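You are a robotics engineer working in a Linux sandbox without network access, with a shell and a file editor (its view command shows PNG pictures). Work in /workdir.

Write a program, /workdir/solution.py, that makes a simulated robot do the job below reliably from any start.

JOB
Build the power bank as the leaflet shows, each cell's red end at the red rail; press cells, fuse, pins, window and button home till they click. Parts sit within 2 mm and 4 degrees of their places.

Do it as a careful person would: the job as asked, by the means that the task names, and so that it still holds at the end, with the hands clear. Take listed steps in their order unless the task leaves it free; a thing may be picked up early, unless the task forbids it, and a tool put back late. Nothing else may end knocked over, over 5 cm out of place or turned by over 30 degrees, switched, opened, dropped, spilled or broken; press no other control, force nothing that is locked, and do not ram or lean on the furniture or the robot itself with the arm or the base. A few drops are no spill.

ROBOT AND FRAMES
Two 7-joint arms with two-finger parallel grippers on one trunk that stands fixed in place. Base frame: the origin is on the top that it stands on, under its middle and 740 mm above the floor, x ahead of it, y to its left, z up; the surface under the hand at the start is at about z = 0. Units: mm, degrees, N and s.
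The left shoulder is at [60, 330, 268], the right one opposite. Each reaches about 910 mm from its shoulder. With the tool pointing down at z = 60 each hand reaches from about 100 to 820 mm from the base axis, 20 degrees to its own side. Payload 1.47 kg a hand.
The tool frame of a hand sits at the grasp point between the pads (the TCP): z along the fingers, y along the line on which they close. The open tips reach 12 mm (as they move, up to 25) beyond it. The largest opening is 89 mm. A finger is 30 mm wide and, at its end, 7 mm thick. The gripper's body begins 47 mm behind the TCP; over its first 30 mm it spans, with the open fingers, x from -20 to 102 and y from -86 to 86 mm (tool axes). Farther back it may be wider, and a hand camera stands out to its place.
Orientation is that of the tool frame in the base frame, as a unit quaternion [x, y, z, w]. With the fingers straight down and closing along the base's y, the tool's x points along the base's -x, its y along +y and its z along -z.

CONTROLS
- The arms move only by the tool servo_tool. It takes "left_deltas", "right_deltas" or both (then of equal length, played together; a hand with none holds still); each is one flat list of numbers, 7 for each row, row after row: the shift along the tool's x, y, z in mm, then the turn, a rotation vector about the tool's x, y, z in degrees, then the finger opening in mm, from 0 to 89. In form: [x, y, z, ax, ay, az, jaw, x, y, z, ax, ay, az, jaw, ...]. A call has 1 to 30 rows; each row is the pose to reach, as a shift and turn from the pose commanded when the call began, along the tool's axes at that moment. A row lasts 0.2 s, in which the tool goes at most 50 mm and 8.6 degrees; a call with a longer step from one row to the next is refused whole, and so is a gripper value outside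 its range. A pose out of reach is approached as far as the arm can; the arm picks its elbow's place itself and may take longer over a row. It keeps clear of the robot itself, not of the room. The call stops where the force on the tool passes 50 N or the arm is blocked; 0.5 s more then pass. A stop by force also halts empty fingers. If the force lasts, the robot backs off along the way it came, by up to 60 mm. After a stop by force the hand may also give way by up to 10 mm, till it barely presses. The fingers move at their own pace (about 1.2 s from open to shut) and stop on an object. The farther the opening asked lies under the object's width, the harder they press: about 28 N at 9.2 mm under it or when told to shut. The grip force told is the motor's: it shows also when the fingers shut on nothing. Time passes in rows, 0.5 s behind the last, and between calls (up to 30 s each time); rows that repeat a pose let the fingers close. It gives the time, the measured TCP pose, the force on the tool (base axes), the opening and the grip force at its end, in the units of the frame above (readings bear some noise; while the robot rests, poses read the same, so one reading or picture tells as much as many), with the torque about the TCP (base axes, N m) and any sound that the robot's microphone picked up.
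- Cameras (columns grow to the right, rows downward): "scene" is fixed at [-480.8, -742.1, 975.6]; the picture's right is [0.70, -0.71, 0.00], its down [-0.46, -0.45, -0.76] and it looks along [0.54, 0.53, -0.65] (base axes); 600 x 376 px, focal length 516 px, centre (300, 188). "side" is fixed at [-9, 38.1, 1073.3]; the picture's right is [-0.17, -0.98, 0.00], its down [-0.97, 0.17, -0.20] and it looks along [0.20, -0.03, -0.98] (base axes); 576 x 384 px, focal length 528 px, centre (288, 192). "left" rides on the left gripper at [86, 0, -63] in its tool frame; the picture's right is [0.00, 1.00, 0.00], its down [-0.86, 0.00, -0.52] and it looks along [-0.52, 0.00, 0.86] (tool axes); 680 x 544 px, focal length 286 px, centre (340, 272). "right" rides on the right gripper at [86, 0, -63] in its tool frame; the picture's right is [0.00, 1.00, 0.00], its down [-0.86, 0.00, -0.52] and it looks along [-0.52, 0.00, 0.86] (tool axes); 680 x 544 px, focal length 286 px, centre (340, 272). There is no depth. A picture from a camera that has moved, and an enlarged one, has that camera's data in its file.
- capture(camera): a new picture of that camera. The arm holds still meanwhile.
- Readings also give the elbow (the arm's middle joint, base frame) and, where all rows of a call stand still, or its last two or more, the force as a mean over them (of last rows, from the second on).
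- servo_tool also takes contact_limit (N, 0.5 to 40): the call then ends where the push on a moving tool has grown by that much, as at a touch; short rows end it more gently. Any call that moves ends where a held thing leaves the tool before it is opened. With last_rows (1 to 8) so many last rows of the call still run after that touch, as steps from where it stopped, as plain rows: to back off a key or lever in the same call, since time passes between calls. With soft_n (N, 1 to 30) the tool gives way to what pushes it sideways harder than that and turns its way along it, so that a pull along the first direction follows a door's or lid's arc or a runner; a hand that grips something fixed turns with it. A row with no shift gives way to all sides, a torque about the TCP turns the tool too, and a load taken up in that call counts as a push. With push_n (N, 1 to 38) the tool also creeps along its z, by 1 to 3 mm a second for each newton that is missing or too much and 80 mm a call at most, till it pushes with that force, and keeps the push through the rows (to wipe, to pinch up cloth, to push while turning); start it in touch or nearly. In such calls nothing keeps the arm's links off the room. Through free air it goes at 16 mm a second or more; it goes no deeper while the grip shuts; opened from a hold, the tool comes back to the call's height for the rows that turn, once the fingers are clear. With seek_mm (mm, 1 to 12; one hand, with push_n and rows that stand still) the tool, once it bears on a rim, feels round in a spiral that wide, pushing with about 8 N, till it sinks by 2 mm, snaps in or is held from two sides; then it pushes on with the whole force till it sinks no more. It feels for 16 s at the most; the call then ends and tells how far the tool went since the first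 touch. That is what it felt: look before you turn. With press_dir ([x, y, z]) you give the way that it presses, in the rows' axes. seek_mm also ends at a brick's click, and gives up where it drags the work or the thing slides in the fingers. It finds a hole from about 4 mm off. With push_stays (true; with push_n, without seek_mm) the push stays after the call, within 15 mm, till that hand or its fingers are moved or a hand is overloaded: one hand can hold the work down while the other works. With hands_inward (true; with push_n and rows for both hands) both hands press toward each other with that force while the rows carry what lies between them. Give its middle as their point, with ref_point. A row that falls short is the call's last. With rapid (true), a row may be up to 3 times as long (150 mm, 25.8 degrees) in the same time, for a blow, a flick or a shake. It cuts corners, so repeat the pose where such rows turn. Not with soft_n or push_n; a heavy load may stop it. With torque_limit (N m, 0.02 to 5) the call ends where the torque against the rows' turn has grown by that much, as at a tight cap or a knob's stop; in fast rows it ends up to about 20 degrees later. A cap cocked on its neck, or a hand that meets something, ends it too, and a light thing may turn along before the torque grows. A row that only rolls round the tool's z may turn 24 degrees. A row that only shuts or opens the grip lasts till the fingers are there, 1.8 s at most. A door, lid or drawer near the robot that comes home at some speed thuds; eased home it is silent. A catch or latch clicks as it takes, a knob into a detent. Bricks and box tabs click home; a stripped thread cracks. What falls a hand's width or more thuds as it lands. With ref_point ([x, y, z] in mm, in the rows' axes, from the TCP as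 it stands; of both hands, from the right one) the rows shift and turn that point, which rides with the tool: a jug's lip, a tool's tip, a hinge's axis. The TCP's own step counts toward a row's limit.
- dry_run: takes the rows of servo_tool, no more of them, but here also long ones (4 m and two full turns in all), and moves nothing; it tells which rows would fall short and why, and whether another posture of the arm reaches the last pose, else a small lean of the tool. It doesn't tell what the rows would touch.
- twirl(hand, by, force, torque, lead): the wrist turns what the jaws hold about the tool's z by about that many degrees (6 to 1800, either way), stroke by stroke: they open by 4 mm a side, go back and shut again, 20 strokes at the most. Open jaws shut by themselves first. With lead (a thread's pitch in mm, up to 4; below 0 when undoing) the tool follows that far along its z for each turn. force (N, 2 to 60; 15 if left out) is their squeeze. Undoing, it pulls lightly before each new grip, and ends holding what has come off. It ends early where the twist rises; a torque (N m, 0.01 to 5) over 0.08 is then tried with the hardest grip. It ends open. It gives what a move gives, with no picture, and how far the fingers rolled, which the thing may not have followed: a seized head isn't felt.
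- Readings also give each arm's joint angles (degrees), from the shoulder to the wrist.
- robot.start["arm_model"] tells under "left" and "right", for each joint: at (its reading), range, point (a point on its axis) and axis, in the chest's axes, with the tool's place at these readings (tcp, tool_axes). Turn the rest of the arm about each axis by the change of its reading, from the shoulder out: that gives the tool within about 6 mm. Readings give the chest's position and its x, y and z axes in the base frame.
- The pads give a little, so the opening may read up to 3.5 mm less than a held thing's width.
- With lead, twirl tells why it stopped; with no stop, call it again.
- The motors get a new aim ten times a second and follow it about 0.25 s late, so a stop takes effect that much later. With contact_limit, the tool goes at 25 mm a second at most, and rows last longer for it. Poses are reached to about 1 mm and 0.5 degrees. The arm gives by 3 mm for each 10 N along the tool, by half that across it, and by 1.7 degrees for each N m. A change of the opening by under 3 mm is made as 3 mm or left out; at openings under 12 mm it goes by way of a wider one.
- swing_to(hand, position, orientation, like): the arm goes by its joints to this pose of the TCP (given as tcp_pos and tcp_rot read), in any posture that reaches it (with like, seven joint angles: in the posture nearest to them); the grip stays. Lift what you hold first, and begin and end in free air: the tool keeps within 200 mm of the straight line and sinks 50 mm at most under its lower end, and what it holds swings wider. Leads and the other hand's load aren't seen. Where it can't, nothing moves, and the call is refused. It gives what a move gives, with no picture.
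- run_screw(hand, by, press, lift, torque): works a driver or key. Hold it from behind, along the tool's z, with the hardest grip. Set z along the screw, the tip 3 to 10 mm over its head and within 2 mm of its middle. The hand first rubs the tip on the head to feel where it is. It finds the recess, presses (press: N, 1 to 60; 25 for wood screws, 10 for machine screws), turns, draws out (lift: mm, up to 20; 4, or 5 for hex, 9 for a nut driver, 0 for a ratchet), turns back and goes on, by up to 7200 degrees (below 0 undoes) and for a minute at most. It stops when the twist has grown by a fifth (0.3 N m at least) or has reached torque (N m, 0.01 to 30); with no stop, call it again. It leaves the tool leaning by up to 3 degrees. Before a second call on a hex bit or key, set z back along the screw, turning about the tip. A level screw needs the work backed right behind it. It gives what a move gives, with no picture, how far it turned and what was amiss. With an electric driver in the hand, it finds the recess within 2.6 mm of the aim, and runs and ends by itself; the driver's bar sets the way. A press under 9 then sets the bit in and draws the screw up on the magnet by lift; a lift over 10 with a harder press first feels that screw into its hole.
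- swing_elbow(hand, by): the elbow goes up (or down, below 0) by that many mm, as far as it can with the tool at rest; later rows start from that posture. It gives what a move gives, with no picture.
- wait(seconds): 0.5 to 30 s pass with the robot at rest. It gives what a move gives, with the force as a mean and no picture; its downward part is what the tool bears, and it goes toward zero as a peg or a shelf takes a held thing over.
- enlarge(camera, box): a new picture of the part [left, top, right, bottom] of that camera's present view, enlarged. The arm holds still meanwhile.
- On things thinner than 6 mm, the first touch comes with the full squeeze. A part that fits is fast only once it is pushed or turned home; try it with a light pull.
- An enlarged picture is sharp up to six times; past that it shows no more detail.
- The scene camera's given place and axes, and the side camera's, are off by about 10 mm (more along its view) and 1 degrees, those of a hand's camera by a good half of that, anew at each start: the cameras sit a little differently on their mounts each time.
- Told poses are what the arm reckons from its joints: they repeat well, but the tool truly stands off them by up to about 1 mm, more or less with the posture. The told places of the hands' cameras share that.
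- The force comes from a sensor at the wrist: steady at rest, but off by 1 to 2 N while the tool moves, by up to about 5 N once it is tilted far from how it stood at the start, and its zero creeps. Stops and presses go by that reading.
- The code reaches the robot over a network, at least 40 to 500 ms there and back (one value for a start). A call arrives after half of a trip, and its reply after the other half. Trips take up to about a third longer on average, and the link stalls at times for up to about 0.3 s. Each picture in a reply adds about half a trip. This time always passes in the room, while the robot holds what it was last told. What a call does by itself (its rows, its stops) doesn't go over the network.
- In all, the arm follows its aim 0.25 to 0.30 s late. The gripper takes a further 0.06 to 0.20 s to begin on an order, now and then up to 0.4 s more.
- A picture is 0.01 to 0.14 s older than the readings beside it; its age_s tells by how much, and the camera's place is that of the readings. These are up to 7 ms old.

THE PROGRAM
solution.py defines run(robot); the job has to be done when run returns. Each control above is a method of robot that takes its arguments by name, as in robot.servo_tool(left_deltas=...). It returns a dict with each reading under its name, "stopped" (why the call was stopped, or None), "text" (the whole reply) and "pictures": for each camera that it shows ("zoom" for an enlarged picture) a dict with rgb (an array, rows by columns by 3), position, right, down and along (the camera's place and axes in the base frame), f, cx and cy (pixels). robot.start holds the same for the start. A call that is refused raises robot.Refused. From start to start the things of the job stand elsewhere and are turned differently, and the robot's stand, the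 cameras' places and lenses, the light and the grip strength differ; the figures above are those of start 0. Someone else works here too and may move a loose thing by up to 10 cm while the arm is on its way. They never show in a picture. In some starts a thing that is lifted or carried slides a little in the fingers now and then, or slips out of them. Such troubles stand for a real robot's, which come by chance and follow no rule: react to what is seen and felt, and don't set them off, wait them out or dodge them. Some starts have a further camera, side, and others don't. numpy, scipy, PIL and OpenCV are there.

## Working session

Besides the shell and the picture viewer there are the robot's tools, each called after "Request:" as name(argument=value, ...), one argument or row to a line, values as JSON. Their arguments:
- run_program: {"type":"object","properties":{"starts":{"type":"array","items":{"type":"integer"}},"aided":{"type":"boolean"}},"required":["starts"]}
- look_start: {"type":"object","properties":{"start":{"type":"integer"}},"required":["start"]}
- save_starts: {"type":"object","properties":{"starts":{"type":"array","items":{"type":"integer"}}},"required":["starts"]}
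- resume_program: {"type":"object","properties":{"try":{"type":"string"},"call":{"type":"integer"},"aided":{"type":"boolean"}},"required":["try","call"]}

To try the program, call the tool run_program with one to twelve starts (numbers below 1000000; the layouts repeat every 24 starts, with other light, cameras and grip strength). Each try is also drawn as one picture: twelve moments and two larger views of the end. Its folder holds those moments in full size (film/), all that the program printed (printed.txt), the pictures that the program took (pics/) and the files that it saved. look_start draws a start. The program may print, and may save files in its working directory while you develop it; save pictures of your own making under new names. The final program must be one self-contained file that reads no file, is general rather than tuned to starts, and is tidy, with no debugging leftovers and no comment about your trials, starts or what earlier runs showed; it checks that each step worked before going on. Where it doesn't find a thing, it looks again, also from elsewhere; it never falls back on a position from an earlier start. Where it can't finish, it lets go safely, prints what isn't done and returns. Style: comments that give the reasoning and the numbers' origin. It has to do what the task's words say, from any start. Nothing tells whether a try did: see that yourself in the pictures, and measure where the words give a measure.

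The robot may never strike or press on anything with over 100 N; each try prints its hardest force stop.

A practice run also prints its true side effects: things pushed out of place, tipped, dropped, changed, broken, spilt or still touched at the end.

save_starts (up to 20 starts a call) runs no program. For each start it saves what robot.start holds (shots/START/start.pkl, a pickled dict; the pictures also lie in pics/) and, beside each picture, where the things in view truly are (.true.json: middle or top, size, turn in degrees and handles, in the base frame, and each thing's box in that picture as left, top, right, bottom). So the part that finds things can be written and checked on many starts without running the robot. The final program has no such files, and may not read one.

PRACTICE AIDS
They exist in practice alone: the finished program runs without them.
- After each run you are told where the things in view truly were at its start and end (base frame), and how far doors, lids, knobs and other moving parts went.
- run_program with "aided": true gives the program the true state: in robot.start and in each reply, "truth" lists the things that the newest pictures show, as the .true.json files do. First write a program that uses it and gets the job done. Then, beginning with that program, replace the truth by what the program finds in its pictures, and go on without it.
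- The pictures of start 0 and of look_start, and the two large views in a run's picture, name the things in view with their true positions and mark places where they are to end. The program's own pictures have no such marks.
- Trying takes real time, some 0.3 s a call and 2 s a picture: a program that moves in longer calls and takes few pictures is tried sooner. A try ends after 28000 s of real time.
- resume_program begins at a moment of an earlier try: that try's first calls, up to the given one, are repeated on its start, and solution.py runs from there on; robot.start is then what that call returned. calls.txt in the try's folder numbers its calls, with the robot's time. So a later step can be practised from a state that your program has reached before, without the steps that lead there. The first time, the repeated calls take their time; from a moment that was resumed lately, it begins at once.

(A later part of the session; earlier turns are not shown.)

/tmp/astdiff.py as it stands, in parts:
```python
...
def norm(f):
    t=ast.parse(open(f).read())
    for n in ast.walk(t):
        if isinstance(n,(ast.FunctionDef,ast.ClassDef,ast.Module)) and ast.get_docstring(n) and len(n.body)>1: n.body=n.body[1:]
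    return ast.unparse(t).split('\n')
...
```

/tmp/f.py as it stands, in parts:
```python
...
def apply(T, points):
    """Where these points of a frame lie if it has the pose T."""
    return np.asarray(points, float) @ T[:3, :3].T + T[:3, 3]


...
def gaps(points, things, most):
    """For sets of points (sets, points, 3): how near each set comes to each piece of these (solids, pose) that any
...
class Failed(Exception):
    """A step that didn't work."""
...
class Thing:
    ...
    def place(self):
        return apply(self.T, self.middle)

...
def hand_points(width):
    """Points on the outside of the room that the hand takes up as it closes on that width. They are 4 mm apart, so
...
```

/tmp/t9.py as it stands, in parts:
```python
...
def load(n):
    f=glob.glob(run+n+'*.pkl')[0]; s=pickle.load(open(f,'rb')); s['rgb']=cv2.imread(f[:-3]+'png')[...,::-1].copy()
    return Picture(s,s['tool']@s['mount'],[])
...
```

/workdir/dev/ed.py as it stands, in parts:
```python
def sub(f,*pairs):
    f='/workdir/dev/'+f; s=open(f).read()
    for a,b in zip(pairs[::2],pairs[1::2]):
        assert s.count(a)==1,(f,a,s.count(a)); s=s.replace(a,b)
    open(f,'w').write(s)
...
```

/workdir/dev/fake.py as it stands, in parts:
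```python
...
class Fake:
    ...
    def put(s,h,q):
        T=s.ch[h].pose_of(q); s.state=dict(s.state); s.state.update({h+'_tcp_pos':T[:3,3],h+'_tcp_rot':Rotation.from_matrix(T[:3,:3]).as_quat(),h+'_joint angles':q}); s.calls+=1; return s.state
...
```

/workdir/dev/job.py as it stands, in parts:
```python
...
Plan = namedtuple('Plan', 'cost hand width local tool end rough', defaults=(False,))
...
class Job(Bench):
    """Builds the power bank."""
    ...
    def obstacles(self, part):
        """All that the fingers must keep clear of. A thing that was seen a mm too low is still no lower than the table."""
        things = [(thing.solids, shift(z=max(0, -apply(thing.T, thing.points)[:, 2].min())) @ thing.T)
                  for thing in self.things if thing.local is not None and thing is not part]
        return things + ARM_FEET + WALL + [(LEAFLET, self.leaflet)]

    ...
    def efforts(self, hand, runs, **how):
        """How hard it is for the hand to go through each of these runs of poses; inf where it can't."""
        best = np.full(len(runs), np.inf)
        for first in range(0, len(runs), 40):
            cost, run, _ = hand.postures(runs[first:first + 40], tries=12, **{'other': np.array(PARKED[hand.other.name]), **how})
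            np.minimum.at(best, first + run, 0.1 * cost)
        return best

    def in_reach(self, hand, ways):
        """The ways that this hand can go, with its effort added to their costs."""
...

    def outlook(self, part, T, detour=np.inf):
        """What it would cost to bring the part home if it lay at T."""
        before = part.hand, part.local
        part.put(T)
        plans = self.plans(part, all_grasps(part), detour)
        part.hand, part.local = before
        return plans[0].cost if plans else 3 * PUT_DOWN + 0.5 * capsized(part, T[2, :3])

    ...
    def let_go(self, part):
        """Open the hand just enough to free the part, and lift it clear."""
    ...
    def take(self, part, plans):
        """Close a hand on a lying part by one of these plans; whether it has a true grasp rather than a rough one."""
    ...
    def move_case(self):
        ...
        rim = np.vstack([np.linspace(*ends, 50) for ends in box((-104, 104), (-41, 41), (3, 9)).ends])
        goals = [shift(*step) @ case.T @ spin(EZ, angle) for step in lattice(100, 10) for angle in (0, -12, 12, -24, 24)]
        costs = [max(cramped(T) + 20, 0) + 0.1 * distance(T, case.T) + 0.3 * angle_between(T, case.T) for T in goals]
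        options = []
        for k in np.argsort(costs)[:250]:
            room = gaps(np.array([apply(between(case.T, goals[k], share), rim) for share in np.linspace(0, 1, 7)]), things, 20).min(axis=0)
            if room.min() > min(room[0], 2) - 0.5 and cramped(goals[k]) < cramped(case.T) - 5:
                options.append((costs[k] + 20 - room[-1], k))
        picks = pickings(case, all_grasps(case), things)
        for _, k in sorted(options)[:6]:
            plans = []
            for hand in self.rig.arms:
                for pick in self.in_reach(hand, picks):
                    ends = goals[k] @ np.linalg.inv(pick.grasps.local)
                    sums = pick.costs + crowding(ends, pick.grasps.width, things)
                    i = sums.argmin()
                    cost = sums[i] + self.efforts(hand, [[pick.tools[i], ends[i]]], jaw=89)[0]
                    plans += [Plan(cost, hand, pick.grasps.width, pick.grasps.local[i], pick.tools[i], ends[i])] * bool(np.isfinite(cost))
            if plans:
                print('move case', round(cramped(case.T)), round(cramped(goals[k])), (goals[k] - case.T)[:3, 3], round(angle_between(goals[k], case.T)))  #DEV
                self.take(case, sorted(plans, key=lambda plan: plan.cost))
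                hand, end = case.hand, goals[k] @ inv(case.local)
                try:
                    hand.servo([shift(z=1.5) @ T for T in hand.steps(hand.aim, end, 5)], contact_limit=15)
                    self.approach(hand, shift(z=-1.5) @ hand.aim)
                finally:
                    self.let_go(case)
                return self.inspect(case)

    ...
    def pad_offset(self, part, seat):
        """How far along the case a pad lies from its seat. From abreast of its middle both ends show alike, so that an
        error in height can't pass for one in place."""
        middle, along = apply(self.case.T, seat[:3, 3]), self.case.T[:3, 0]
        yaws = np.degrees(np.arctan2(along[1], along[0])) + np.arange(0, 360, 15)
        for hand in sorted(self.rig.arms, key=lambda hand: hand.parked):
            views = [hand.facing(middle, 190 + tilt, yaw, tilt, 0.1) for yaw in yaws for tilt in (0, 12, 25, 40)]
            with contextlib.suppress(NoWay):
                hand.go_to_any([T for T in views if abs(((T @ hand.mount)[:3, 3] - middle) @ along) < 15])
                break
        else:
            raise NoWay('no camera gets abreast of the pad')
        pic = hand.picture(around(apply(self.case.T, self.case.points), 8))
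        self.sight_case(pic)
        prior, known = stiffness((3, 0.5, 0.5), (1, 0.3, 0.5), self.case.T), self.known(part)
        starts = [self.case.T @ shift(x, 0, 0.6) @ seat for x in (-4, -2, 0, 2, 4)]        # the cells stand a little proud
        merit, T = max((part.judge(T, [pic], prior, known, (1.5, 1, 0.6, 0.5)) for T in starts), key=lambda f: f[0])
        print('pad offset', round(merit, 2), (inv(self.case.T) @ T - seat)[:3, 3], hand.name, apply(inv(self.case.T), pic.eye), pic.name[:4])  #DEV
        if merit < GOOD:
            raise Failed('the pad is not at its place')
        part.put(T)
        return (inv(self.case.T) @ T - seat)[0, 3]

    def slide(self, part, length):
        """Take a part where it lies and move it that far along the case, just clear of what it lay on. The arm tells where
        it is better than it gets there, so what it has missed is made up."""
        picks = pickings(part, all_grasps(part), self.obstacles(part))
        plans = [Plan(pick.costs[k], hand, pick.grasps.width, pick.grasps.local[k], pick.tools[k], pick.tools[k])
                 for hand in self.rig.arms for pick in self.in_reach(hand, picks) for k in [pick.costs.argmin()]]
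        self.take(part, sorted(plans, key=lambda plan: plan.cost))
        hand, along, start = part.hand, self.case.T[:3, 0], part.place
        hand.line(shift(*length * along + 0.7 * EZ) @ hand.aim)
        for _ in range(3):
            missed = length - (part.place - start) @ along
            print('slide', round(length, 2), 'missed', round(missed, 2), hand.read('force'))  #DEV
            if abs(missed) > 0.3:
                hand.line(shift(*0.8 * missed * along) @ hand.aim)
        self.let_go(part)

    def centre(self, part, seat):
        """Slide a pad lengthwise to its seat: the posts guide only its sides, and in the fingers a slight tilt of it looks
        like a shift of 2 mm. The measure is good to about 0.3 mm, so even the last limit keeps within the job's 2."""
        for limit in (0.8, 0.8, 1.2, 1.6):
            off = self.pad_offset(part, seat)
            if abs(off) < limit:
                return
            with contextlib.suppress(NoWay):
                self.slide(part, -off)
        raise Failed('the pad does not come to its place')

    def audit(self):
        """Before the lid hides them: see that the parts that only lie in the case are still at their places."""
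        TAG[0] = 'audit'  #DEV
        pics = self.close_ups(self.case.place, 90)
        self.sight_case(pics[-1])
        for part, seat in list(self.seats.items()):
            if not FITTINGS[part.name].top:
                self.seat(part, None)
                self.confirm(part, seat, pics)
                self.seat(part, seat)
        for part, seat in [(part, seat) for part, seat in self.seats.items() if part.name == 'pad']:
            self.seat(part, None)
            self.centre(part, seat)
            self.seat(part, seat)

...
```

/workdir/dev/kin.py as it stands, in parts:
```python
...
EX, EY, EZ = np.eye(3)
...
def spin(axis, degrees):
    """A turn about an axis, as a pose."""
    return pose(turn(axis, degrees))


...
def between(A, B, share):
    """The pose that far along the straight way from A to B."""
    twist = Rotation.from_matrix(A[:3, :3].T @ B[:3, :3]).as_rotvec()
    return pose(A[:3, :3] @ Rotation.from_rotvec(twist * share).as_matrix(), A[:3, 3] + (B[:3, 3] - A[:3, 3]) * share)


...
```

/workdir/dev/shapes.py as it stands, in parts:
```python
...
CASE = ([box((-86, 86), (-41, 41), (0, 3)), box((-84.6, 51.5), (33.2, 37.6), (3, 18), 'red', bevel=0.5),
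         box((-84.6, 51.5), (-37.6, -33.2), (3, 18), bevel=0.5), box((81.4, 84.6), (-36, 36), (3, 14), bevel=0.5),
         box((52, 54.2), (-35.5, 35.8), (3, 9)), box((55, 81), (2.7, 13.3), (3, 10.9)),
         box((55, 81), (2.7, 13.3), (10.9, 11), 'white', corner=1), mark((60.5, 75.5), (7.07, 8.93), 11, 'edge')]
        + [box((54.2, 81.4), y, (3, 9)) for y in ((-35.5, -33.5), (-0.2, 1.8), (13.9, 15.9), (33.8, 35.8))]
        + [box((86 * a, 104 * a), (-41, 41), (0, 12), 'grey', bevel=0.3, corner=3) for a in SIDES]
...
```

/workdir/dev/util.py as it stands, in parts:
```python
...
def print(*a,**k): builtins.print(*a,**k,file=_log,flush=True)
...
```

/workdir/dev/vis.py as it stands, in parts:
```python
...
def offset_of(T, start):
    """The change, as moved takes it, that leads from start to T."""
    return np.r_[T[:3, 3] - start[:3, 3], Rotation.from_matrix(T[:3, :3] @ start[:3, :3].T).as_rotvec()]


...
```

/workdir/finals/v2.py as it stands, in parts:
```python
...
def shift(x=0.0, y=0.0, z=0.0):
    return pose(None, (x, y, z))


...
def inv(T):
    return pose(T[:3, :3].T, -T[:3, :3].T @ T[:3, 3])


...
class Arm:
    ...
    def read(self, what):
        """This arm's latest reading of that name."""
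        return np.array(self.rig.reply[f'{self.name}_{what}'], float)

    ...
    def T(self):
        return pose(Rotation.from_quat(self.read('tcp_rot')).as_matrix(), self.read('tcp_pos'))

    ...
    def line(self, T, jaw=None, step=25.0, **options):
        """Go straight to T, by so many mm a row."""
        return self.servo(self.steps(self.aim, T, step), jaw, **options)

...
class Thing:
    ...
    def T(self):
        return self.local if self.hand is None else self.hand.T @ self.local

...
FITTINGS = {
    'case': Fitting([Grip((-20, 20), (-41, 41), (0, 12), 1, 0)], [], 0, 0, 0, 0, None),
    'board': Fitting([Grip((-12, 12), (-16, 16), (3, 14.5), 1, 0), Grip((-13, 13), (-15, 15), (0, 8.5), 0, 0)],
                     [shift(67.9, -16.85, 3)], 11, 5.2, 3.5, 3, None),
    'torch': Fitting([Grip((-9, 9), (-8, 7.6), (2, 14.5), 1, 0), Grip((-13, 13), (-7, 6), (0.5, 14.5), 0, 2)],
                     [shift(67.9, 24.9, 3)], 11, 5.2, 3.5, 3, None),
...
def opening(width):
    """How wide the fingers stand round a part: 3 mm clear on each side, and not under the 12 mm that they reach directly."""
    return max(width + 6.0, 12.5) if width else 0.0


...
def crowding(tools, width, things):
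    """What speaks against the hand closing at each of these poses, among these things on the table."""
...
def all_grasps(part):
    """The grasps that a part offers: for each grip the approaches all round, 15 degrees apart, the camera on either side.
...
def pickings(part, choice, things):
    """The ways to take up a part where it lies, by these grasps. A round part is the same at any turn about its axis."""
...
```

```bash
cd /workdir; sed -n 1,66p dev/grip.py | cut -c1-220; sed -n 18,50p dev/shapes.py | cut -c1-220; sed -n 262,303p dev/arm.py; grep -E "^set pad|^grasp.*12.0" runs/052_start*/log.txt | cut -c1-150 | head -50
```

```text
#IMPORTS
from find import *
#END

# A grip is the box between the two pads in the part's frame, the axis along which they close, and a cost.
Grip = namedtuple('Grip', 'x y z axis cost')
# homes: where the part goes in the case. The heights count from there: at entry it first meets the case, under sunk it
# is surely on its way in, and from drop it may be let go. force: how hard it is pushed while it is held.
# top: the height of the face on which it is pressed till it clicks; None if it is only laid in.
# The lengths follow from the shapes. A part that is only laid in needs no more than a touch. The others are pushed as
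# hard as a grip of 28 N can pass on, and what that leaves undone the finger tips do afterwards.
Fitting = namedtuple('Fitting', 'grips homes entry sunk drop force top')
FITTINGS = {
    'case': Fitting([Grip((-20, 20), (-41, 41), (0, 12), 1, 0)], [], 0, 0, 0, 0, None),
    'board': Fitting([Grip((-12, 12), (-16, 16), (3, 14.5), 1, 0), Grip((-13, 13), (-15, 15), (0, 8.5), 0, 0)],
                     [shift(67.9, -16.85, 3)], 11, 5.2, 3.5, 3, None),
    'torch': Fitting([Grip((-9, 9), (-8, 7.6), (2, 14.5), 1, 0), Grip((-13, 13), (-7, 6), (0.5, 14.5), 0, 2)],
                     [shift(67.9, 24.9, 3)], 11, 5.2, 3.5, 3, None),
    'fuse': Fitting([Grip((-9, 9), (-2.6, 2.6), (0, 12.1), 1, 0), Grip((-9.4, 9.4), (-2.6, 2.6), (0, 12.1), 0, 0)],
                    [shift(68, 8, 11)], 6.5, 4.5, 3, 15, 12.15),
    'cell': Fitting([Grip((-8.5, 8.5), (-4, 4), (-32.5, 32.5), 2, 0), Grip((0, 0), (-9, 9), (-14, 14), 1, 0)],
                    [frame(EX, EY, (x, 0, 12)) for x in BAYS], 15, 11, 13, 0, 9),
    'pad': Fitting([Grip((-14, 14), (-6, 6), (0, 5), 1, 0)], [shift(-16.55, 20 * a, 21) for a in SIDES], 4, 2.5, 1.5, 0, None),
    'lid': Fitting([Grip((-30, 7), (-6.5, 6.5), (18, 27), 1, 0)], [shift(0, 0, 12)], 13, 1.5, 0, 4, None),
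    'pin': Fitting([Grip((0, 0), (-6.8, 6.8), (0, 12.5), 1, 0), Grip((0, 0), (-2.5, 2.5), (-11.5, 0), 1, 2),
                    Grip((-2, 2), (-1, 1), (-12, 13.05), 2, 8)], [shift(x, y, 15.5) for x, y in CORNERS], 12, 7, 4, 11, 13.05),
    'window': Fitting([Grip((-11, 11), (-11.9, 11.9), (0, 6), 1, 0), Grip((-11.9, 11.9), (-11, 11), (0, 6), 0, 0)],
                      [shift(68, -17.8, 30)], 3, 2, 0, 19, 6.3),
    'button': Fitting([Grip((0, 0), (-7.4, 7.4), (0, 7.5), 1, 0), Grip((0, 0), (-2.95, 2.95), (-5, 0), 1, 2),
                       Grip((-2, 2), (-1, 1), (-5, 7.9), 2, 8)], [shift(67.9, 18.05, 30)], 5, 3.3, 1, 11, 7.9)}
ASIDE = [0] + [a * x for x in (3, 6, 7.5, 9, 10.5, 12, 13.2, 14.3, 15.5, 17, 20) for a in SIDES]     # from the pads' middle

# Grasps that differ only by a shift of the part between the pads: its poses in the tool frame, and their costs.
# Rough ones don't meet its faces squarely, so that it may turn as the fingers close.
Grasps = namedtuple('Grasps', 'width local costs rough', defaults=(False,))
# Those grasps with the part at one pose: the tool's poses, their costs, and for a home the heights of letting go.
Way = namedtuple('Way', 'grasps tools costs drops home', defaults=(None, None))


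def opening(width):
    """How wide the fingers stand round a part: 3 mm clear on each side, and not under the 12 mm that they reach directly."""
    return max(width + 6.0, 12.5) if width else 0.0


@functools.lru_cache(None)
def hand_points(width):
    """Points on the outside of the room that the hand takes up as it closes on that width. They are 4 mm apart, so
    that nothing slips between them."""
    def rim(half, corner, end, back):
        points = [(half - corner + corner * np.cos(a), end - corner + corner * np.sin(a)) for a in (0, np.pi / 4, np.pi / 2)]
        points += [(half, z) for z in np.arange(end - corner - 4, end - back, -4)]
        points += [(x, end) for x in np.arange(1.7, half - corner - 1, 3.5)]
        return [(a * x, z) for x, z in points for a in SIDES]

    tip, shut, wide = tip_reach(width), width / 2, opening(width) / 2
    layers = [(rim(14.7, 2.9, tip - 1.2, 12), [shut + 0.3]), (rim(16, 3.8, tip, 36), np.linspace(shut + 2, wide + 7, 3)),
              (rim(7.8, 5.5, tip - 7.9, 24), [wide + 10.5, wide + 14]), (rim(19, 2, tip - 37, 4), [wide + 12, wide + 24]),
              ([(x, -47) for x in range(-20, 103, 15)], [0, 25]), ([(x, -47) for x in (-20, 0, 20)], [wide + 30, wide + 42]),
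              ([(-42, -80), (-59, -100), (-45, -130), (110, -65)], [0, 15]), ([(-25, -280), (25, -280)], [25])]
    return np.array([(x, a * y, z) for outline, ys in layers for x, z in outline for y in ys for a in SIDES])


def tightness(gap):
    """The cost of passing something by this gap. Places are known to half a mm, so 3 mm are plenty."""
    return np.where(gap > 0.45, 2 * np.maximum(3 - gap, 0) ** 2, np.inf)

    """A round opening in a level face."""
    return rod(radius, (z, z + 0.04), colour, at=at, weight=weight)


# Floor, red and black rail, fuse holder, the pockets' walls, shell, ribs, posts, and the + and - signs.
CASE = ([box((-86, 86), (-41, 41), (0, 3)), box((-84.6, 51.5), (33.2, 37.6), (3, 18), 'red', bevel=0.5),
         box((-84.6, 51.5), (-37.6, -33.2), (3, 18), bevel=0.5), box((81.4, 84.6), (-36, 36), (3, 14), bevel=0.5),
         box((52, 54.2), (-35.5, 35.8), (3, 9)), box((55, 81), (2.7, 13.3), (3, 10.9)),
         box((55, 81), (2.7, 13.3), (10.9, 11), 'white', corner=1), mark((60.5, 75.5), (7.07, 8.93), 11, 'edge')]
        + [box((54.2, 81.4), y, (3, 9)) for y in ((-35.5, -33.5), (-0.2, 1.8), (13.9, 15.9), (33.8, 35.8))]
        + [box((86 * a, 104 * a), (-41, 41), (0, 12), 'grey', bevel=0.3, corner=3) for a in SIDES]
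        + [box((-86, 86), (38 * a, 41 * a), (0, 12), 'grey', bevel=0.3, weight=0.3) for a in SIDES]
        + [hole(2.87, at, 12, 'black') for at in CORNERS]
        + [box((x - 1.5, x + 1.5), (-33.2, 33.2), (3, 12), bevel=0.4) for x in np.r_[BAYS - 11.1, BAYS[-1] + 11.1]]
        + [box((x - 1.4, x + 1.4), (y - 1.4, y + 1.4), (12, 25)) for x in (-83.15, 50.05) for y in (-27.9, -12.1, 12.1, 27.9)]
        + [mark((x - a, x + a), (y - b, y + b), 3, 'white') for x in BAYS
           for y, a, b in ((21.85, 5.93, 1.33), (21.85, 1.33, 5.93), (-18.5, 3.28, 1.55))])
# Shell, handle, the openings for window and button, and the ears for the pins.
LID = ([box((-87.9, 87.9), (-41, 41), (0, 18), 'grey', bevel=0.5, corner=3),
        box((-47.6, 7.6), (-6.5, 6.5), (17, 27.3), 'edge', bevel=0.8, corner=1.5),
        mark((60, 75.9), (-25.75, -9.8), 18, 'edge', 2), hole(3.2, (67.9, 18.05), 18, weight=2)]
       + [box((84 * a, 104 * a), (-41, 41), (0, 3.5), 'grey', bevel=0.3, corner=3) for a in SIDES]
       + [hole(3.3, at, 3.5) for at in CORNERS])
BOARD = ([box((-13, 13), (-16, 16), (0, 8.9), 'pcb', bevel=0.3), box((-9, 9), (-8, 6), (8, 15), 'black', bevel=0.2),
          box((-12, -4), (8, 15.8), (8, 15.1), 'grey', bevel=0.7)]
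         + [box((0.75 * a, 12.2 * a), (-15.9, -8.1), (8, 15), 'metal', bevel=0.15) for a in SIDES])
TORCH = [box((-12.85, 12.85), (-8, 7.1), (0, 15.1), 'edge', bevel=0.8),
         box((-9.4, 9.4), (3.5, 7.55), (3.35, 15.15), 'yellow', bevel=0.4, weight=2),                      # the lens, and its inner rim
         Solid([(9 * a, y, z - d) for a in SIDES for y, z in ((3, 15.15), (6, 13)) for d in (0, 0.04)], 'yellow', 2)]
FUSE = ([box((-9.4, 9.4), (-2.6, 2.6), (0, 12.15), 'yellow', bevel=0.55)]
        + [box((2.1 * a, 7.1 * a), (-0.3, 0.3), (-6.35, 0.5), 'edge', weight=1.5) for a in SIDES])
CELL = [rod(9, (-32.2, 22.2), 'green', (0.7, 0)), rod(9, (22.2, 32.2), 'red', (0, 0.7), weight=1.5)]
PAD = [box((-67, 67), (-6, 6), (0, 4.9)), box((-66.8, 66.8), (-5.8, 5.8), (4.9, 5), 'white', longest=30)]  # its flanks lie in the shade
        except Refusal:
            print('SWING REFUSED', self.name, q0.round(1).tolist(), q.round(1).tolist(), self.other.q.tolist(), self.jaw, self.other.jaw)  #DEV
            self.refused.append(np.array([self.q, q]))
            return False
        self.aim = self.T
        SWINGS.append((self.name, q0, q, self.q, self.other.q, self.jaw, self.other.jaw))  #DEV
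        if np.abs(self.q - q).max() > 8: print('SWING OFF', self.name, np.round(q), self.q - np.round(q))  #DEV
        if reply['stopped']:
            raise Failed(f"the {self.name} arm was stopped: {reply['stopped']}")
        return np.abs(self.q - q).max() < 10

    def rows(self, poses):
        """These poses as the argument that servo_tool and dry_run take."""
        steps = inv(self.aim) @ np.array(poses)
        rows = np.column_stack([steps[:, :3, 3], Rotation.from_matrix(steps[:, :3, :3]).as_rotvec(degrees=True), [self.jaw] * len(steps)])
        return {self.name + '_deltas': rows.ravel().tolist()}

    def permitted(self, poses):
        """Whether the robot, which keeps clear of itself by rules of its own, would servo through these poses."""
        text = self.rig.call('dry_run', **self.rows(poses))['text']
        print('   dry', self.name, text if 'fall short' in text else 'ok')  #DEV
        return 'fall short' not in text

    def servo(self, poses, jaw=None, bearing=False, **options):
        """Go through these poses. Rows count from the pose last commanded, which is never told: it is reckoned from the
        readings, which scatter round it by 0.3 mm, unless the hand is bearing on something."""
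        if jaw is not None:
            self.jaw = float(np.clip(jaw, 0, 89))
        self.parked = self.parked and distance(poses[-1], self.aim) < 1
        reply = self.rig.call('servo_tool', **self.rows(poses), **options)
        astray = reply['stopped'] or not bearing and (distance(poses[-1], self.T) > 1.2 or angle_between(poses[-1], self.T) > 0.7)
        self.aim = between(poses[-1], self.T, 1 if astray else 0 if bearing else 0.3)
        return reply

    def steps(self, A, B, step):
        """Poses along the straight way from A to B: a call has 30 rows at most, and a row turns by under 8.6 degrees."""
        n = int(np.clip(np.ceil(max(distance(A, B) / step, angle_between(A, B) / 7)), 1, 30))
        return [between(A, B, k / n) for k in range(1, n + 1)]

    def line(self, T, jaw=None, step=25.0, **options):
        """Go straight to T, by so many mm a row."""
        return self.servo(self.steps(self.aim, T, step), jaw, **options)
runs/052_start113/log.txt:grasp right 12.0 [-4.77  0.   34.01] [ 0.71  0.   -0.71]  foot [10.49]
runs/052_start113/log.txt:set pad nudge (0, 0) drop 1.5 over [ 0.08 -0.08  1.5 ]
runs/052_start113/log.txt:grasp left 12.0 [11.15  0.   24.13] [-0.26 -0.   -0.97]  foot [25.07]
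runs/052_start113/log.txt:grasp left 12.0 [ 0.    0.   26.38] [ 0.  0. -1.]  foot [271.59]
runs/052_start113/log.txt:set pad nudge (0, 0) drop 1.5 over [-0.11 -0.02  1.11]
runs/052_start113/log.txt:grasp left 12.0 [11.15  0.   24.13] [-0.26  0.   -0.97]  foot [125.16]
runs/052_start113/log.txt:grasp left 12.0 [-9.65  0.   24.13] [ 0.26 -0.   -0.97]  foot [167.64]
runs/052_start118/log.txt:grasp right 12.0 [-4.77  0.   34.01] [ 0.71  0.   -0.71]  foot [10.26]
runs/052_start118/log.txt:set pad nudge (0, 0) drop 1.5 over [-0.71  0.52  1.53]
runs/052_start118/log.txt:grasp left 12.0 [11.15  0.   24.13] [-0.26 -0.   -0.97]  foot [25.1]
runs/052_start118/log.txt:set pad nudge (0, 0) drop 1.5 over [-0.54  0.45  1.57]
runs/052_start118/log.txt:grasp left 12.0 [-9.65  0.   24.13] [ 0.26 -0.   -0.97]  foot [164.84]
runs/052_start118/log.txt:grasp right 12.0 [ 9.65  0.   24.13] [-0.26  0.   -0.97]  foot [174.66]
runs/052_start143/log.txt:grasp left 12.0 [-11.15   0.    24.13] [ 0.26  0.   -0.97]  foot [24.75]
runs/052_start143/log.txt:set pad nudge (0, 0) drop 1.5 over [ 0.02 -0.79  2.88]
runs/052_start143/log.txt:set pad nudge (0, 0) drop 1.5 over [0.11 0.08 2.67]
runs/052_start143/log.txt:grasp left 12.0 [-4.77  0.   34.01] [ 0.71  0.   -0.71]  foot [10.12]
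runs/052_start143/log.txt:set pad nudge (0, 0) drop 1.5 over [0.31 0.15 1.69]
runs/052_start143/log.txt:grasp left 12.0 [ 8.15  0.   25.63] [-0.26  0.   -0.97]  foot [82.87]
runs/052_start143/log.txt:grasp left 12.0 [ 8.15  0.   25.63] [-0.26  0.   -0.97]  foot [80.73]
runs/052_start143/log.txt:grasp left 12.0 [ 8.15  0.   25.63] [-0.26  0.   -0.97]  foot [79.84]
runs/052_start143/log.txt:grasp left 12.0 [11.15  0.   24.13] [-0.26 -0.   -0.97]  foot [158.85]
runs/052_start144/log.txt:grasp left 12.0 [-4.77  0.   34.01] [ 0.71  0.   -0.71]  foot [9.41]
runs/052_start144/log.txt:set pad nudge (0, 0) drop 1.5 over [ 0.41 -0.12  1.59]
runs/052_start144/log.txt:grasp left 12.0 [-11.15   0.    24.13] [ 0.26  0.   -0.97]  foot [21.93]
runs/052_start144/log.txt:set pad nudge (0, 0) drop 1.5 over [ 0.3  -0.33  1.42]
runs/052_start144/log.txt:grasp left 12.0 [-9.65  0.   24.13] [ 0.26 -0.   -0.97]  foot [131.06]
runs/052_start144/log.txt:grasp left 12.0 [-11.15   0.    24.13] [ 0.26 -0.   -0.97]  foot [137.29]
runs/052_start146/log.txt:grasp left 12.0 [-4.75  0.   31.91] [-0.5  -0.   -0.87]  foot [10.34]
runs/052_start146/log.txt:set pad nudge (0, 0) drop 1.5 over [-0.36  0.64  1.58]
runs/052_start146/log.txt:grasp left 12.0 [11.15  0.   24.13] [-0.26 -0.   -0.97]  foot [33.59]
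runs/052_start146/log.txt:set pad nudge (0, 0) drop 1.5 over [ 0.3  -0.32  1.94]
runs/052_start146/log.txt:grasp right 12.0 [ 8.15  0.   25.63] [-0.26  0.   -0.97]  foot [207.28]
runs/052_start146/log.txt:grasp right 12.0 [11.15  0.   24.13] [-0.26  0.   -0.97]  foot [208.63]
runs/052_start146/log.txt:grasp right 12.0 [ 8.15  0.   25.63] [-0.26  0.   -0.97]  foot [208.05]
runs/052_start146/log.txt:grasp right 12.0 [ 8.15  0.   25.63] [-0.26  0.   -0.97]  foot [206.67]
runs/052_start146/log.txt:grasp left 12.0 [13.85  0.   24.13] [-0.26 -0.   -0.97]  foot [134.17]
runs/052_start146/log.txt:set pad nudge (0, 0) drop 1.5 over [0.25 0.1  1.3 ]
runs/052_start146/log.txt:grasp left 12.0 [11.15  0.   24.13] [-0.26 -0.   -0.97]  foot [154.17]
runs/052_start146/log.txt:grasp left 12.0 [ 8.15  0.   25.63] [-0.26 -0.   -0.97]  foot [132.78]
runs/052_start51/log.txt:grasp left 12.0 [-11.15   0.    24.13] [ 0.26  0.   -0.97]  foot [24.97]
runs/052_start51/log.txt:set pad nudge (0, 0) drop 1.5 over [-0.15  0.68  1.33]
runs/052_start51/log.txt:grasp right 12.0 [-4.77  0.   34.01] [ 0.71  0.   -0.71]  foot [10.18]
runs/052_start51/log.txt:set pad nudge (0, 0) drop 1.5 over [-0.26 -0.67  2.12]
runs/052_start51/log.txt:grasp right 12.0 [ 8.15  0.   24.13] [-0.26  0.   -0.97]  foot [213.66]
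runs/052_start51/log.txt:grasp right 12.0 [ 9.65  0.   24.13] [-0.26  0.   -0.97]  foot [213.5]
runs/052_start51/log.txt:grasp right 12.0 [11.15  0.   24.13] [-0.26  0.   -0.97]  foot [211.49]
runs/052_start51/log.txt:grasp left 12.0 [-9.65  0.   24.13] [ 0.26 -0.   -0.97]  foot [178.73]
```

```bash
cd /workdir/dev; cat ed.py; cat fake.py | head -30; cat pm.py | head -30
python3 - <<'E'
import re
p='/workdir/dev/job.py'; s=open(p).read()
a=s.index("    def slide(self, part, length):"); b=s.index("    def centre(self, part, seat):")
s=s[:a]+'''    def slide(self, part, length):
        """Take a part where it lies and move it that far along the case. It is lifted a little, lest the finger tips drag the
        cells along. The arm tells where it is better than it gets there, so what it has missed is made up."""
        along, lift = self.case.T[:3, 0], shift(z=FITTINGS[part.name].drop)
        self.take(part, self.shiftings(part, shift(*length * along) @ lift @ part.T))
        hand, start = part.hand, part.place
        hand.line(lift @ hand.aim)
        for share in (1, 0.8, 0.8, 0.8):
            missed = length - (part.place - start) @ along
            print('slide', round(length, 2), 'missed', round(missed, 2), (part.place - start)[2].round(1), hand.read('force'))  #DEV
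            if abs(missed) > 0.3:
                hand.line(shift(*share * missed * along) @ hand.aim)
        self.let_go(part)

'''+s[b:]
old=s[s.index("        picks = pickings(case, all_grasps(case), things)\n"):s.index("                print('move case'")]
s=s.replace(old,'''        for _, k in sorted(options)[:6]:
            if plans := self.shiftings(case, goals[k]):
''')
s=s.replace("self.take(case, sorted(plans, key=lambda plan: plan.cost))","self.take(case, plans)")
s=s.replace('''    def outlook(self, part, T, detour=np.inf):''','''    def shiftings(self, part, goal):
        """The plans for moving a part a short way to that pose, by a grasp that has room at both ends, the best first."""
        things, plans = self.obstacles(part), []
        picks = pickings(part, all_grasps(part), things)
        for hand in self.rig.arms:
            for pick in self.in_reach(hand, picks):
                width, ends = pick.grasps.width, goal @ np.linalg.inv(pick.grasps.local)
                sums = pick.costs + crowding(ends, width, things)
                k = sums.argmin()
                cost = sums[k] + self.efforts(hand, [[pick.tools[k], ends[k]]], jaw=opening(width))[0]
                if np.isfinite(cost):
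                    plans.append(Plan(cost, hand, width, pick.grasps.local[k], pick.tools[k], ends[k]))
        return sorted(plans, key=lambda plan: plan.cost)

    def outlook(self, part, T, detour=np.inf):''')
s=s.replace('''"""Before the lid hides them: see that the parts that only lie in the case are still at their places."""''','''"""Before the lid hides them: see that the parts that only lie in the case are still at their places, and centre the pads."""''')
open(p,'w').write(s)
E
diff <(sed -n '/def move_case/,/def sight_case/p' job.py) <(sed -n '/def move_case/,/def sight_case/p' ../finals/v2.py)
```

```text
def sub(f,*pairs):
    f='/workdir/dev/'+f; s=open(f).read()
    for a,b in zip(pairs[::2],pairs[1::2]):
        assert s.count(a)==1,(f,a,s.count(a)); s=s.replace(a,b)
    open(f,'w').write(s)
def between(f,start,end,new):
    f='/workdir/dev/'+f; s=open(f).read(); assert s.count(start)==1,(start,s.count(start)); i=s.index(start); j=s.index(end,i+1) if end else len(s)
    open(f,'w').write(s[:i]+new+s[j:])
import pickle,json,glob,numpy as np
from arm import *
np.set_printoptions(precision=1,suppress=True,linewidth=200)
class Fake:
    class Refused(Exception): pass
    def __init__(s,n=0):
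        s.start=pickle.load(open(f'/workdir/shots/{n}/start.pkl','rb')); s.state=dict(s.start); s.ch={h:Chain(s.start,h) for h in('left','right')}; s.calls=0
        s.start['truth']=[t for f in glob.glob(f'/workdir/shots/{n}/pics/*.true.json') for t in json.load(open(f))['things']]
        s.state.update(stopped=None,text='')
    def put(s,h,q):
        T=s.ch[h].pose_of(q); s.state=dict(s.state); s.state.update({h+'_tcp_pos':T[:3,3],h+'_tcp_rot':Rotation.from_matrix(T[:3,:3]).as_quat(),h+'_joint angles':q}); s.calls+=1; return s.state
    def swing_to(s,hand,position,orientation,like):
        q,ok=s.ch[hand].solve(pose(Rotation.from_quat(orientation).as_matrix(),position),like); assert ok[0]; s.state['clock']+=4; return s.put(hand,q[0])
    def servo_tool(s,**k):
        for h in s.ch:
            if h+'_deltas' in k:
                q=np.array(s.state[h+'_joint angles']); T=s.ch[h].pose_of(q)
                for r in np.reshape(k[h+'_deltas'],(-1,7)):
                    q,ok=s.ch[h].solve(T@pose(Rotation.from_rotvec(r[3:6],degrees=True).as_matrix(),r[:3]),q); q=q[0]; s.state['clock']+=.2
                s.state[h+'_finger_gap']=r[6]; s.put(h,q)
        return s.state
    def dry_run(s,**k): return {'text':'ok','stopped':None}
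    def capture(s,camera): return {**s.state,'pictures':{camera:s.shot(camera)}}
    def shot(s,c):
        p=dict(s.start['pictures'][c]); T=lambda st: pose(Rotation.from_quat(st[c+'_tcp_rot']).as_matrix(),st[c+'_tcp_pos'])
        C=T(s.state)@inv(T(s.start))@pose(np.array([p['right'],p['down'],p['along']]).T,p['position']); p.update(right=C[:3,0],down=C[:3,1],along=C[:3,2],position=C[:3,3]); return p
    def enlarge(s,camera,box): return {**s.state,'pictures':{'zoom':s.shot(camera)}}
# pm.py : the pads' offsets in the audit pictures of dev runs
from dv import *
import find, job
from job import *
def one(d):
    try: ck=load(d+'/ck11.pkl')
    except Exception: return
    fs=sorted(glob.glob(d+'/p*audit.png'))[:2]+sorted(glob.glob(d+'/p*ver_pad.png'))[-1:]
    pics=[lp(f) for f in fs]
    B=Job.__new__(Job); B.things=all_things(); B.case,*B.trays,B.lid=B.things[:4]; B.seats={}
    for name,s in ck['seats']: B.seat(next(t for t in B.things if t.name==name),s)
    B.case.put(dict(ck['things'])['case']); out=d.split('/')[-1][:3]+':'+d.split('start')[-1].ljust(3)
    for pic in pics:
        C=B.case.judge(B.case.T,[pic],stiffness((3,3,0.8),(0.15,0.15,2)),())[1]
        e=apply(inv(C),pic.eye)-(-16.55,0,26)
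        ends=pic.inside(pic.project(apply(C,[(x,y,26) for x in (-84,51) for y in (-20,20)])),3).sum()
        out+=f' | eye{e[0]:+4.0f}{e[1]:+5.0f}{e[2]:4.0f} n{ends}'
        for p,s in B.seats.items():
            if p.name=='pad':
                r=[p.judge(C@shift(x,0,0.9)@s,[pic],stiffness((3,0.5,0.5),(1,0.3,0.5),C),(),(1.5,1,0.6,0.5)) for x in (-2,0,2)]
                m,T=max(r,key=lambda f:f[0]); o=(inv(C)@T-s)[:3,3]
                out+=f' {m:.2f} {o[0]:+.1f}'
    print(out,flush=True)
if __name__=='__main__':
    from multiprocessing import Pool
    cv2.setNumThreads(1)
    with Pool(2) as p: p.map(one,sorted(glob.glob('/workdir/runs/04[123]_*')+glob.glob('/workdir/runs/050_*')),1)
13a14
>         picks = pickings(case, all_grasps(case), things)
15,17c16,25
<             if plans := self.shiftings(case, goals[k]):
<                 print('move case', round(cramped(case.T)), round(cramped(goals[k])), (goals[k] - case.T)[:3, 3], round(angle_between(goals[k], case.T)))  #DEV
<                 self.take(case, plans)
---
>             plans = []
>             for hand in self.rig.arms:
>                 for pick in self.in_reach(hand, picks):
>                     ends = goals[k] @ np.linalg.inv(pick.grasps.local)
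>                     sums = pick.costs + crowding(ends, pick.grasps.width, things)
>                     i = sums.argmin()
>                     cost = sums[i] + self.efforts(hand, [[pick.tools[i], ends[i]]], jaw=89)[0]
>                     plans += [Plan(cost, hand, pick.grasps.width, pick.grasps.local[i], pick.tools[i], ends[i])] * bool(np.isfinite(cost))
>             if plans:
>                 self.take(case, sorted(plans, key=lambda plan: plan.cost))
```

```bash
cd /workdir/dev; export OMP_NUM_THREADS=1 OPENBLAS_NUM_THREADS=1 PYTHONPATH=$PYTHONPATH:.; cat > ts.py <<'E'
# ts.py : plans for sliding the pads and the case, offline
from fake import *
import job, time, pickle
from job import *
for d in ('146','143','51','113'):
    ck=pickle.load(open(f'/workdir/runs/052_start{d}/ck11.pkl','rb'))
    f=Fake(0); f.start=dict(f.start); B=Job(f)
    for name,s in ck['seats']: B.seat(next(t for t in B.things if t.name==name),s)
    rest=list(B.things)
    for name,T in ck['things']: t=next(t for t in rest if t.name==name); rest.remove(t); t.put(T)
    B.leaflet,B.leaflet_score=ck['leaflet']
    for part,seat in [(p,s) for p,s in B.seats.items() if p.name=='pad']:
        B.seat(part,None)
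        for off in (3.5,2,1,-1,-2,-3.5):
            part.put(B.case.T@shift(off,0,1)@seat); t=time.time()
            P=B.shiftings(part,B.case.T@shift(0,0,2.5)@seat); p=P[0]; things=B.obstacles(part)
            g=[gaps(apply(T,hand_points(12.0))[None],things,5).min() for T in (p.tool,p.end,shift(z=1.5)@p.tool)]
            print(d,off,len(P),round(p.cost,1),p.hand.name,p.local[:3,3],p.local[:3,2],np.round(g,1),round(time.time()-t,1))
        B.seat(part,seat)
    t=time.time(); B.case.solids=CASE; P=B.shiftings(B.case,shift(20)@B.case.T); print('case',len(P),P and (round(P[0].cost,1),P[0].hand.name,P[0].width),round(time.time()-t,1))
E
python3 ts.py 2>&1 | tail -60
```

```text
146 3.5 24 15.9 right [11.1  0.  24.1] [-0.3  0.  -1. ] [2.  4.2 3.5] 1.1
146 2 25 14.4 right [ 9.6  0.  24.1] [-0.3  0.  -1. ] [2.4 3.  3.8] 1.0
146 1 26 14.1 right [11.1  0.  24.1] [-0.3  0.  -1. ] [2.6 4.2 4. ] 1.1
146 -1 25 14.6 left [11.1  0.  24.1] [-0.3 -0.  -1. ] [2.6 4.2 4. ] 1.1
146 -2 26 14.9 left [ 9.6  0.  24.1] [-0.3 -0.  -1. ] [2.4 3.  3.8] 1.1
146 -3.5 25 16.4 left [11.1  0.  24.1] [-0.3 -0.  -1. ] [2.  4.2 3.5] 1.1
146 3.5 25 16.4 right [ 8.1  0.  25.6] [-0.3  0.  -1. ] [3.5 3.3 4.8] 1.3
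146 2 25 14.8 right [ 9.6  0.  24.1] [-0.3  0.  -1. ] [2.4 3.  3.8] 1.3
146 1 26 14.2 right [11.1  0.  24.1] [-0.3  0.  -1. ] [2.6 4.2 4. ] 1.3
146 -1 24 14.7 left [11.1  0.  24.1] [-0.3 -0.  -1. ] [2.6 4.2 4. ] 1.2
146 -2 25 15.4 left [ 9.6  0.  24.1] [-0.3 -0.  -1. ] [2.4 3.  3.8] 1.1
146 -3.5 24 16.9 left [ 8.1  0.  25.6] [-0.3 -0.  -1. ] [3.5 3.3 4.8] 1.1
case 21 (np.float64(7.5), 'left', 82.0) 0.7
143 3.5 18 17.4 left [ 8.1  0.  25.6] [-0.3  0.  -1. ] [3.2 3.  4.6] 0.9
143 2 18 17.1 right [-11.1   0.   24.1] [ 0.3  0.  -1. ] [1.5 3.9 2.9] 0.8
143 1 18 14.5 right [-11.1   0.   24.1] [ 0.3  0.  -1. ] [2.1 3.9 3.3] 0.9
143 -1 18 13.8 right [-11.1   0.   24.1] [ 0.3  0.  -1. ] [2.3 3.9 3.7] 0.9
143 -2 18 15.1 right [-11.1   0.   24.1] [ 0.3  0.  -1. ] [1.9 3.9 3.3] 0.9
143 -3.5 18 15.3 right [-8.1  0.  25.6] [ 0.3  0.  -1. ] [3.2 3.  4.6] 0.8
143 3.5 22 17.5 left [ 8.1  0.  25.6] [-0.3  0.  -1. ] [3.2 3.  4.6] 1.2
143 2 22 18.5 right [-13.8   0.   24.1] [ 0.3  0.  -1. ] [3.1 3.9 4.5] 1.1
143 1 22 16.5 right [-11.1   0.   24.1] [ 0.3  0.  -1. ] [2.1 3.9 3.3] 1.1
143 -1 22 14.9 right [-11.1   0.   24.1] [ 0.3  0.  -1. ] [2.3 3.9 3.7] 1.0
143 -2 22 16.6 right [-8.1  0.  25.6] [ 0.3  0.  -1. ] [2.5 3.  3.7] 1.0
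143 -3.5 22 15.5 right [-8.1  0.  25.6] [ 0.3  0.  -1. ] [3.2 3.  4.6] 1.0
case 18 (np.float64(8.2), 'left', 82.0) 0.6
51 3.5 22 18.5 right [11.1  0.  24.1] [-0.3  0.  -1. ] [1.9 4.1 3.4] 1.0
51 2 22 17.0 right [ 9.6  0.  24.1] [-0.3  0.  -1. ] [2.3 2.9 3.7] 0.9
51 1 22 16.3 left [11.1  0.  24.1] [-0.3 -0.  -1. ] [2.3 4.1 3.5] 0.9
51 -1 22 15.8 left [11.1  0.  24.1] [-0.3 -0.  -1. ] [2.5 4.1 3.9] 0.9
51 -2 22 16.6 left [ 9.6  0.  24.1] [-0.3 -0.  -1. ] [2.3 2.9 3.7] 0.9
51 -3.5 22 18.2 left [11.1  0.  24.1] [-0.3 -0.  -1. ] [1.9 4.1 3.4] 0.9
51 3.5 24 16.6 right [ 8.1  0.  25.6] [-0.3 -0.  -1. ] [3.4 3.2 4.7] 1.1
51 2 24 15.9 right [ 9.6  0.  24.1] [-0.3 -0.  -1. ] [2.3 2.9 3.7] 1.1
51 1 24 14.8 right [11.1  0.  24.1] [-0.3 -0.  -1. ] [2.5 4.1 3.9] 1.0
51 -1 24 15.3 left [11.1  0.  24.1] [-0.3  0.  -1. ] [2.5 4.1 3.9] 1.0
51 -2 24 16.6 left [ 9.6  0.  24.1] [-0.3  0.  -1. ] [2.3 2.9 3.7] 1.0
51 -3.5 24 17.1 left [ 8.1  0.  25.6] [-0.3  0.  -1. ] [3.4 3.2 4.7] 1.0
case 20 (np.float64(12.8), 'right', 82.0) 0.6
113 3.5 28 16.7 left [11.1  0.  24.1] [-0.3  0.  -1. ] [2.  4.2 3.5] 1.1
113 2 28 15.2 left [ 9.6  0.  24.1] [-0.3  0.  -1. ] [2.4 3.  3.8] 1.0
113 1 28 14.3 left [-11.1   0.   24.1] [ 0.3  0.  -1. ] [2.4 4.2 3.6] 1.0
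113 -1 28 13.8 left [-11.1   0.   24.1] [ 0.3  0.  -1. ] [2.6 4.2 4. ] 1.0
113 -2 28 14.1 left [-9.6  0.  24.1] [ 0.3  0.  -1. ] [2.4 3.  3.8] 1.0
113 -3.5 28 15.6 left [-11.1   0.   24.1] [ 0.3  0.  -1. ] [2.  4.2 3.5] 1.0
113 3.5 26 17.3 left [ 8.1  0.  25.6] [-0.3 -0.  -1. ] [3.5 3.3 4.8] 1.1
113 2 26 15.4 right [ 9.6  0.  24.1] [-0.3 -0.  -1. ] [2.4 3.  3.8] 1.0
113 1 26 14.2 right [-11.1   0.   24.1] [ 0.3 -0.  -1. ] [2.4 4.2 3.6] 1.0
113 -1 26 13.2 right [-11.1   0.   24.1] [ 0.3 -0.  -1. ] [2.6 4.2 4. ] 1.0
113 -2 26 14.0 right [-9.6  0.  24.1] [ 0.3 -0.  -1. ] [2.4 3.  3.8] 1.0
113 -3.5 24 15.4 right [-8.1  0.  25.6] [ 0.3 -0.  -1. ] [3.5 3.3 4.8] 1.0
case 22 (np.float64(6.5), 'left', 82.0) 0.6
```

```bash
cd /workdir/dev; grep -n -A9 -E "^def (offset_of|moved|spin)" kin.py vis.py | cut -c1-160
python3 - <<'E'
from ed import *
between('job.py','    def slide(self, part, length):','    def audit(self):','''    def slide(self, part, seat, off):
        """Take a pad that lies so far off its seat and move it there, a little over the cells. It is first brought into line,
        as an end that has left its posts would butt against them. The arm tells where it is better than it gets there, so
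        what it has missed is made up."""
        lift, (along, across) = FITTINGS[part.name].drop, self.case.T[:3, :2].T
        self.take(part, self.shiftings(part, self.case.T @ shift(z=off[2] + lift) @ seat))
        hand, lined = part.hand, part.place - off[1] * across + lift * EZ
        hand.line(shift(*lined - part.place) @ part.T @ spin(EZ, -np.degrees(off[5])) @ inv(part.local))
        for goal in (lined, lined - off[0] * along):
            for _ in range(4):
                print('slide', off[:2], 'missed', (goal - part.place) @ self.case.T[:3, :3], hand.read('force'))  #DEV
                if np.linalg.norm((goal - part.place)[:2]) > 0.3:
                    hand.line(shift(*0.8 * (goal - part.place)) @ hand.aim)
        self.let_go(part)

    def centre(self, part, seat):
        """Slide a pad lengthwise to its seat: the posts guide only its sides, and in the fingers a slight tilt of it looks
        like a shift of 2 mm. The measure is good to about 0.3 mm, so even the last limit keeps within the job's 2."""
        for limit in (0.8, 0.8, 1.2, 1.5):
            off = self.pad_offset(part, seat)
            if abs(off[0]) < limit:
                return
            with contextlib.suppress(NoWay):
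                self.slide(part, seat, off)
        raise Failed('the pad does not come to its place')

''')
sub('job.py',"        return (inv(self.case.T) @ T - seat)[0, 3]\n","        return offset_of(inv(self.case.T) @ T, seat)\n",
 '''"""How far along the case a pad lies from its seat. From abreast of its middle both ends show alike, so that an
        error in height can't pass for one in place."""''','''"""How far a pad lies off its seat, in the case's axes. From abreast of its middle both ends show alike, so that an
        error in height can't pass for one in place."""''',
 "(inv(self.case.T) @ T - seat)[:3, 3], hand.name","offset_of(inv(self.case.T) @ T, seat) * (1, 1, 1, 57, 57, 57), hand.name")
E
export OMP_NUM_THREADS=1 OPENBLAS_NUM_THREADS=1 PYTHONPATH=$PYTHONPATH:.
python3 - <<'E'
from job import *
for seat in (shift(-16.55,20,21), shift(-16.55,20,21)@spin(EZ,180)):
    T=shift(2,0.5,1)@seat@spin(EZ,0.4); print(offset_of(T,seat)*(1,1,1,57.3,57.3,57.3))
E
```

```text
kin.py:35:def spin(axis, degrees):
kin.py-36-    """A turn about an axis, as a pose."""
kin.py-37-    return pose(turn(axis, degrees))
kin.py-38-
kin.py-39-
kin.py-40-def inv(T):
kin.py-41-    return pose(T[:3, :3].T, -T[:3, :3].T @ T[:3, 3])
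kin.py-42-
kin.py-43-
kin.py-44-def apply(T, points):
--
vis.py:213:def moved(T, change):
vis.py-214-    """The pose T shifted by change[:3] and turned about its own origin by the rotation vector change[3:], in base axes."""
vis.py-215-    return pose(Rotation.from_rotvec(change[3:]).as_matrix() @ T[:3, :3], T[:3, 3] + change[:3])
vis.py-216-
vis.py-217-
vis.py-218-def edge_rows(pic, world, normals, origin):
vis.py-219-    """How each outline point moves along its normal, in pixels, as the thing shifts and turns about the origin."""
vis.py-220-    c = apply(inv(pic.T), world)
vis.py-221-    g = np.column_stack([normals, -np.einsum('ij,ij->i', normals, c[:, :2]) / c[:, 2]]) * pic.f / c[:, 2:]
vis.py-222-    g = g @ pic.T[:3, :3].T
--
vis.py:246:def offset_of(T, start):
vis.py-247-    """The change, as moved takes it, that leads from start to T."""
vis.py-248-    return np.r_[T[:3, 3] - start[:3, 3], Rotation.from_matrix(T[:3, :3] @ start[:3, :3].T).as_rotvec()]
vis.py-249-
vis.py-250-
vis.py-251-VIEW_ERROR = stiffness(0.3, 0.05)                                   # how well the arm knows where its camera is
vis.py-252-
vis.py-253-
vis.py-254-def solve_edges(terms, prior, drift, slack, tolerance):
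vis.py-255-    """One robust step for the unknowns and for each view's own error. terms: for each view its rows for the unknowns,
[2.         0.5        1.         0.         0.         0.40002946]
[2.         0.5        1.         0.         0.         0.40002946]
```

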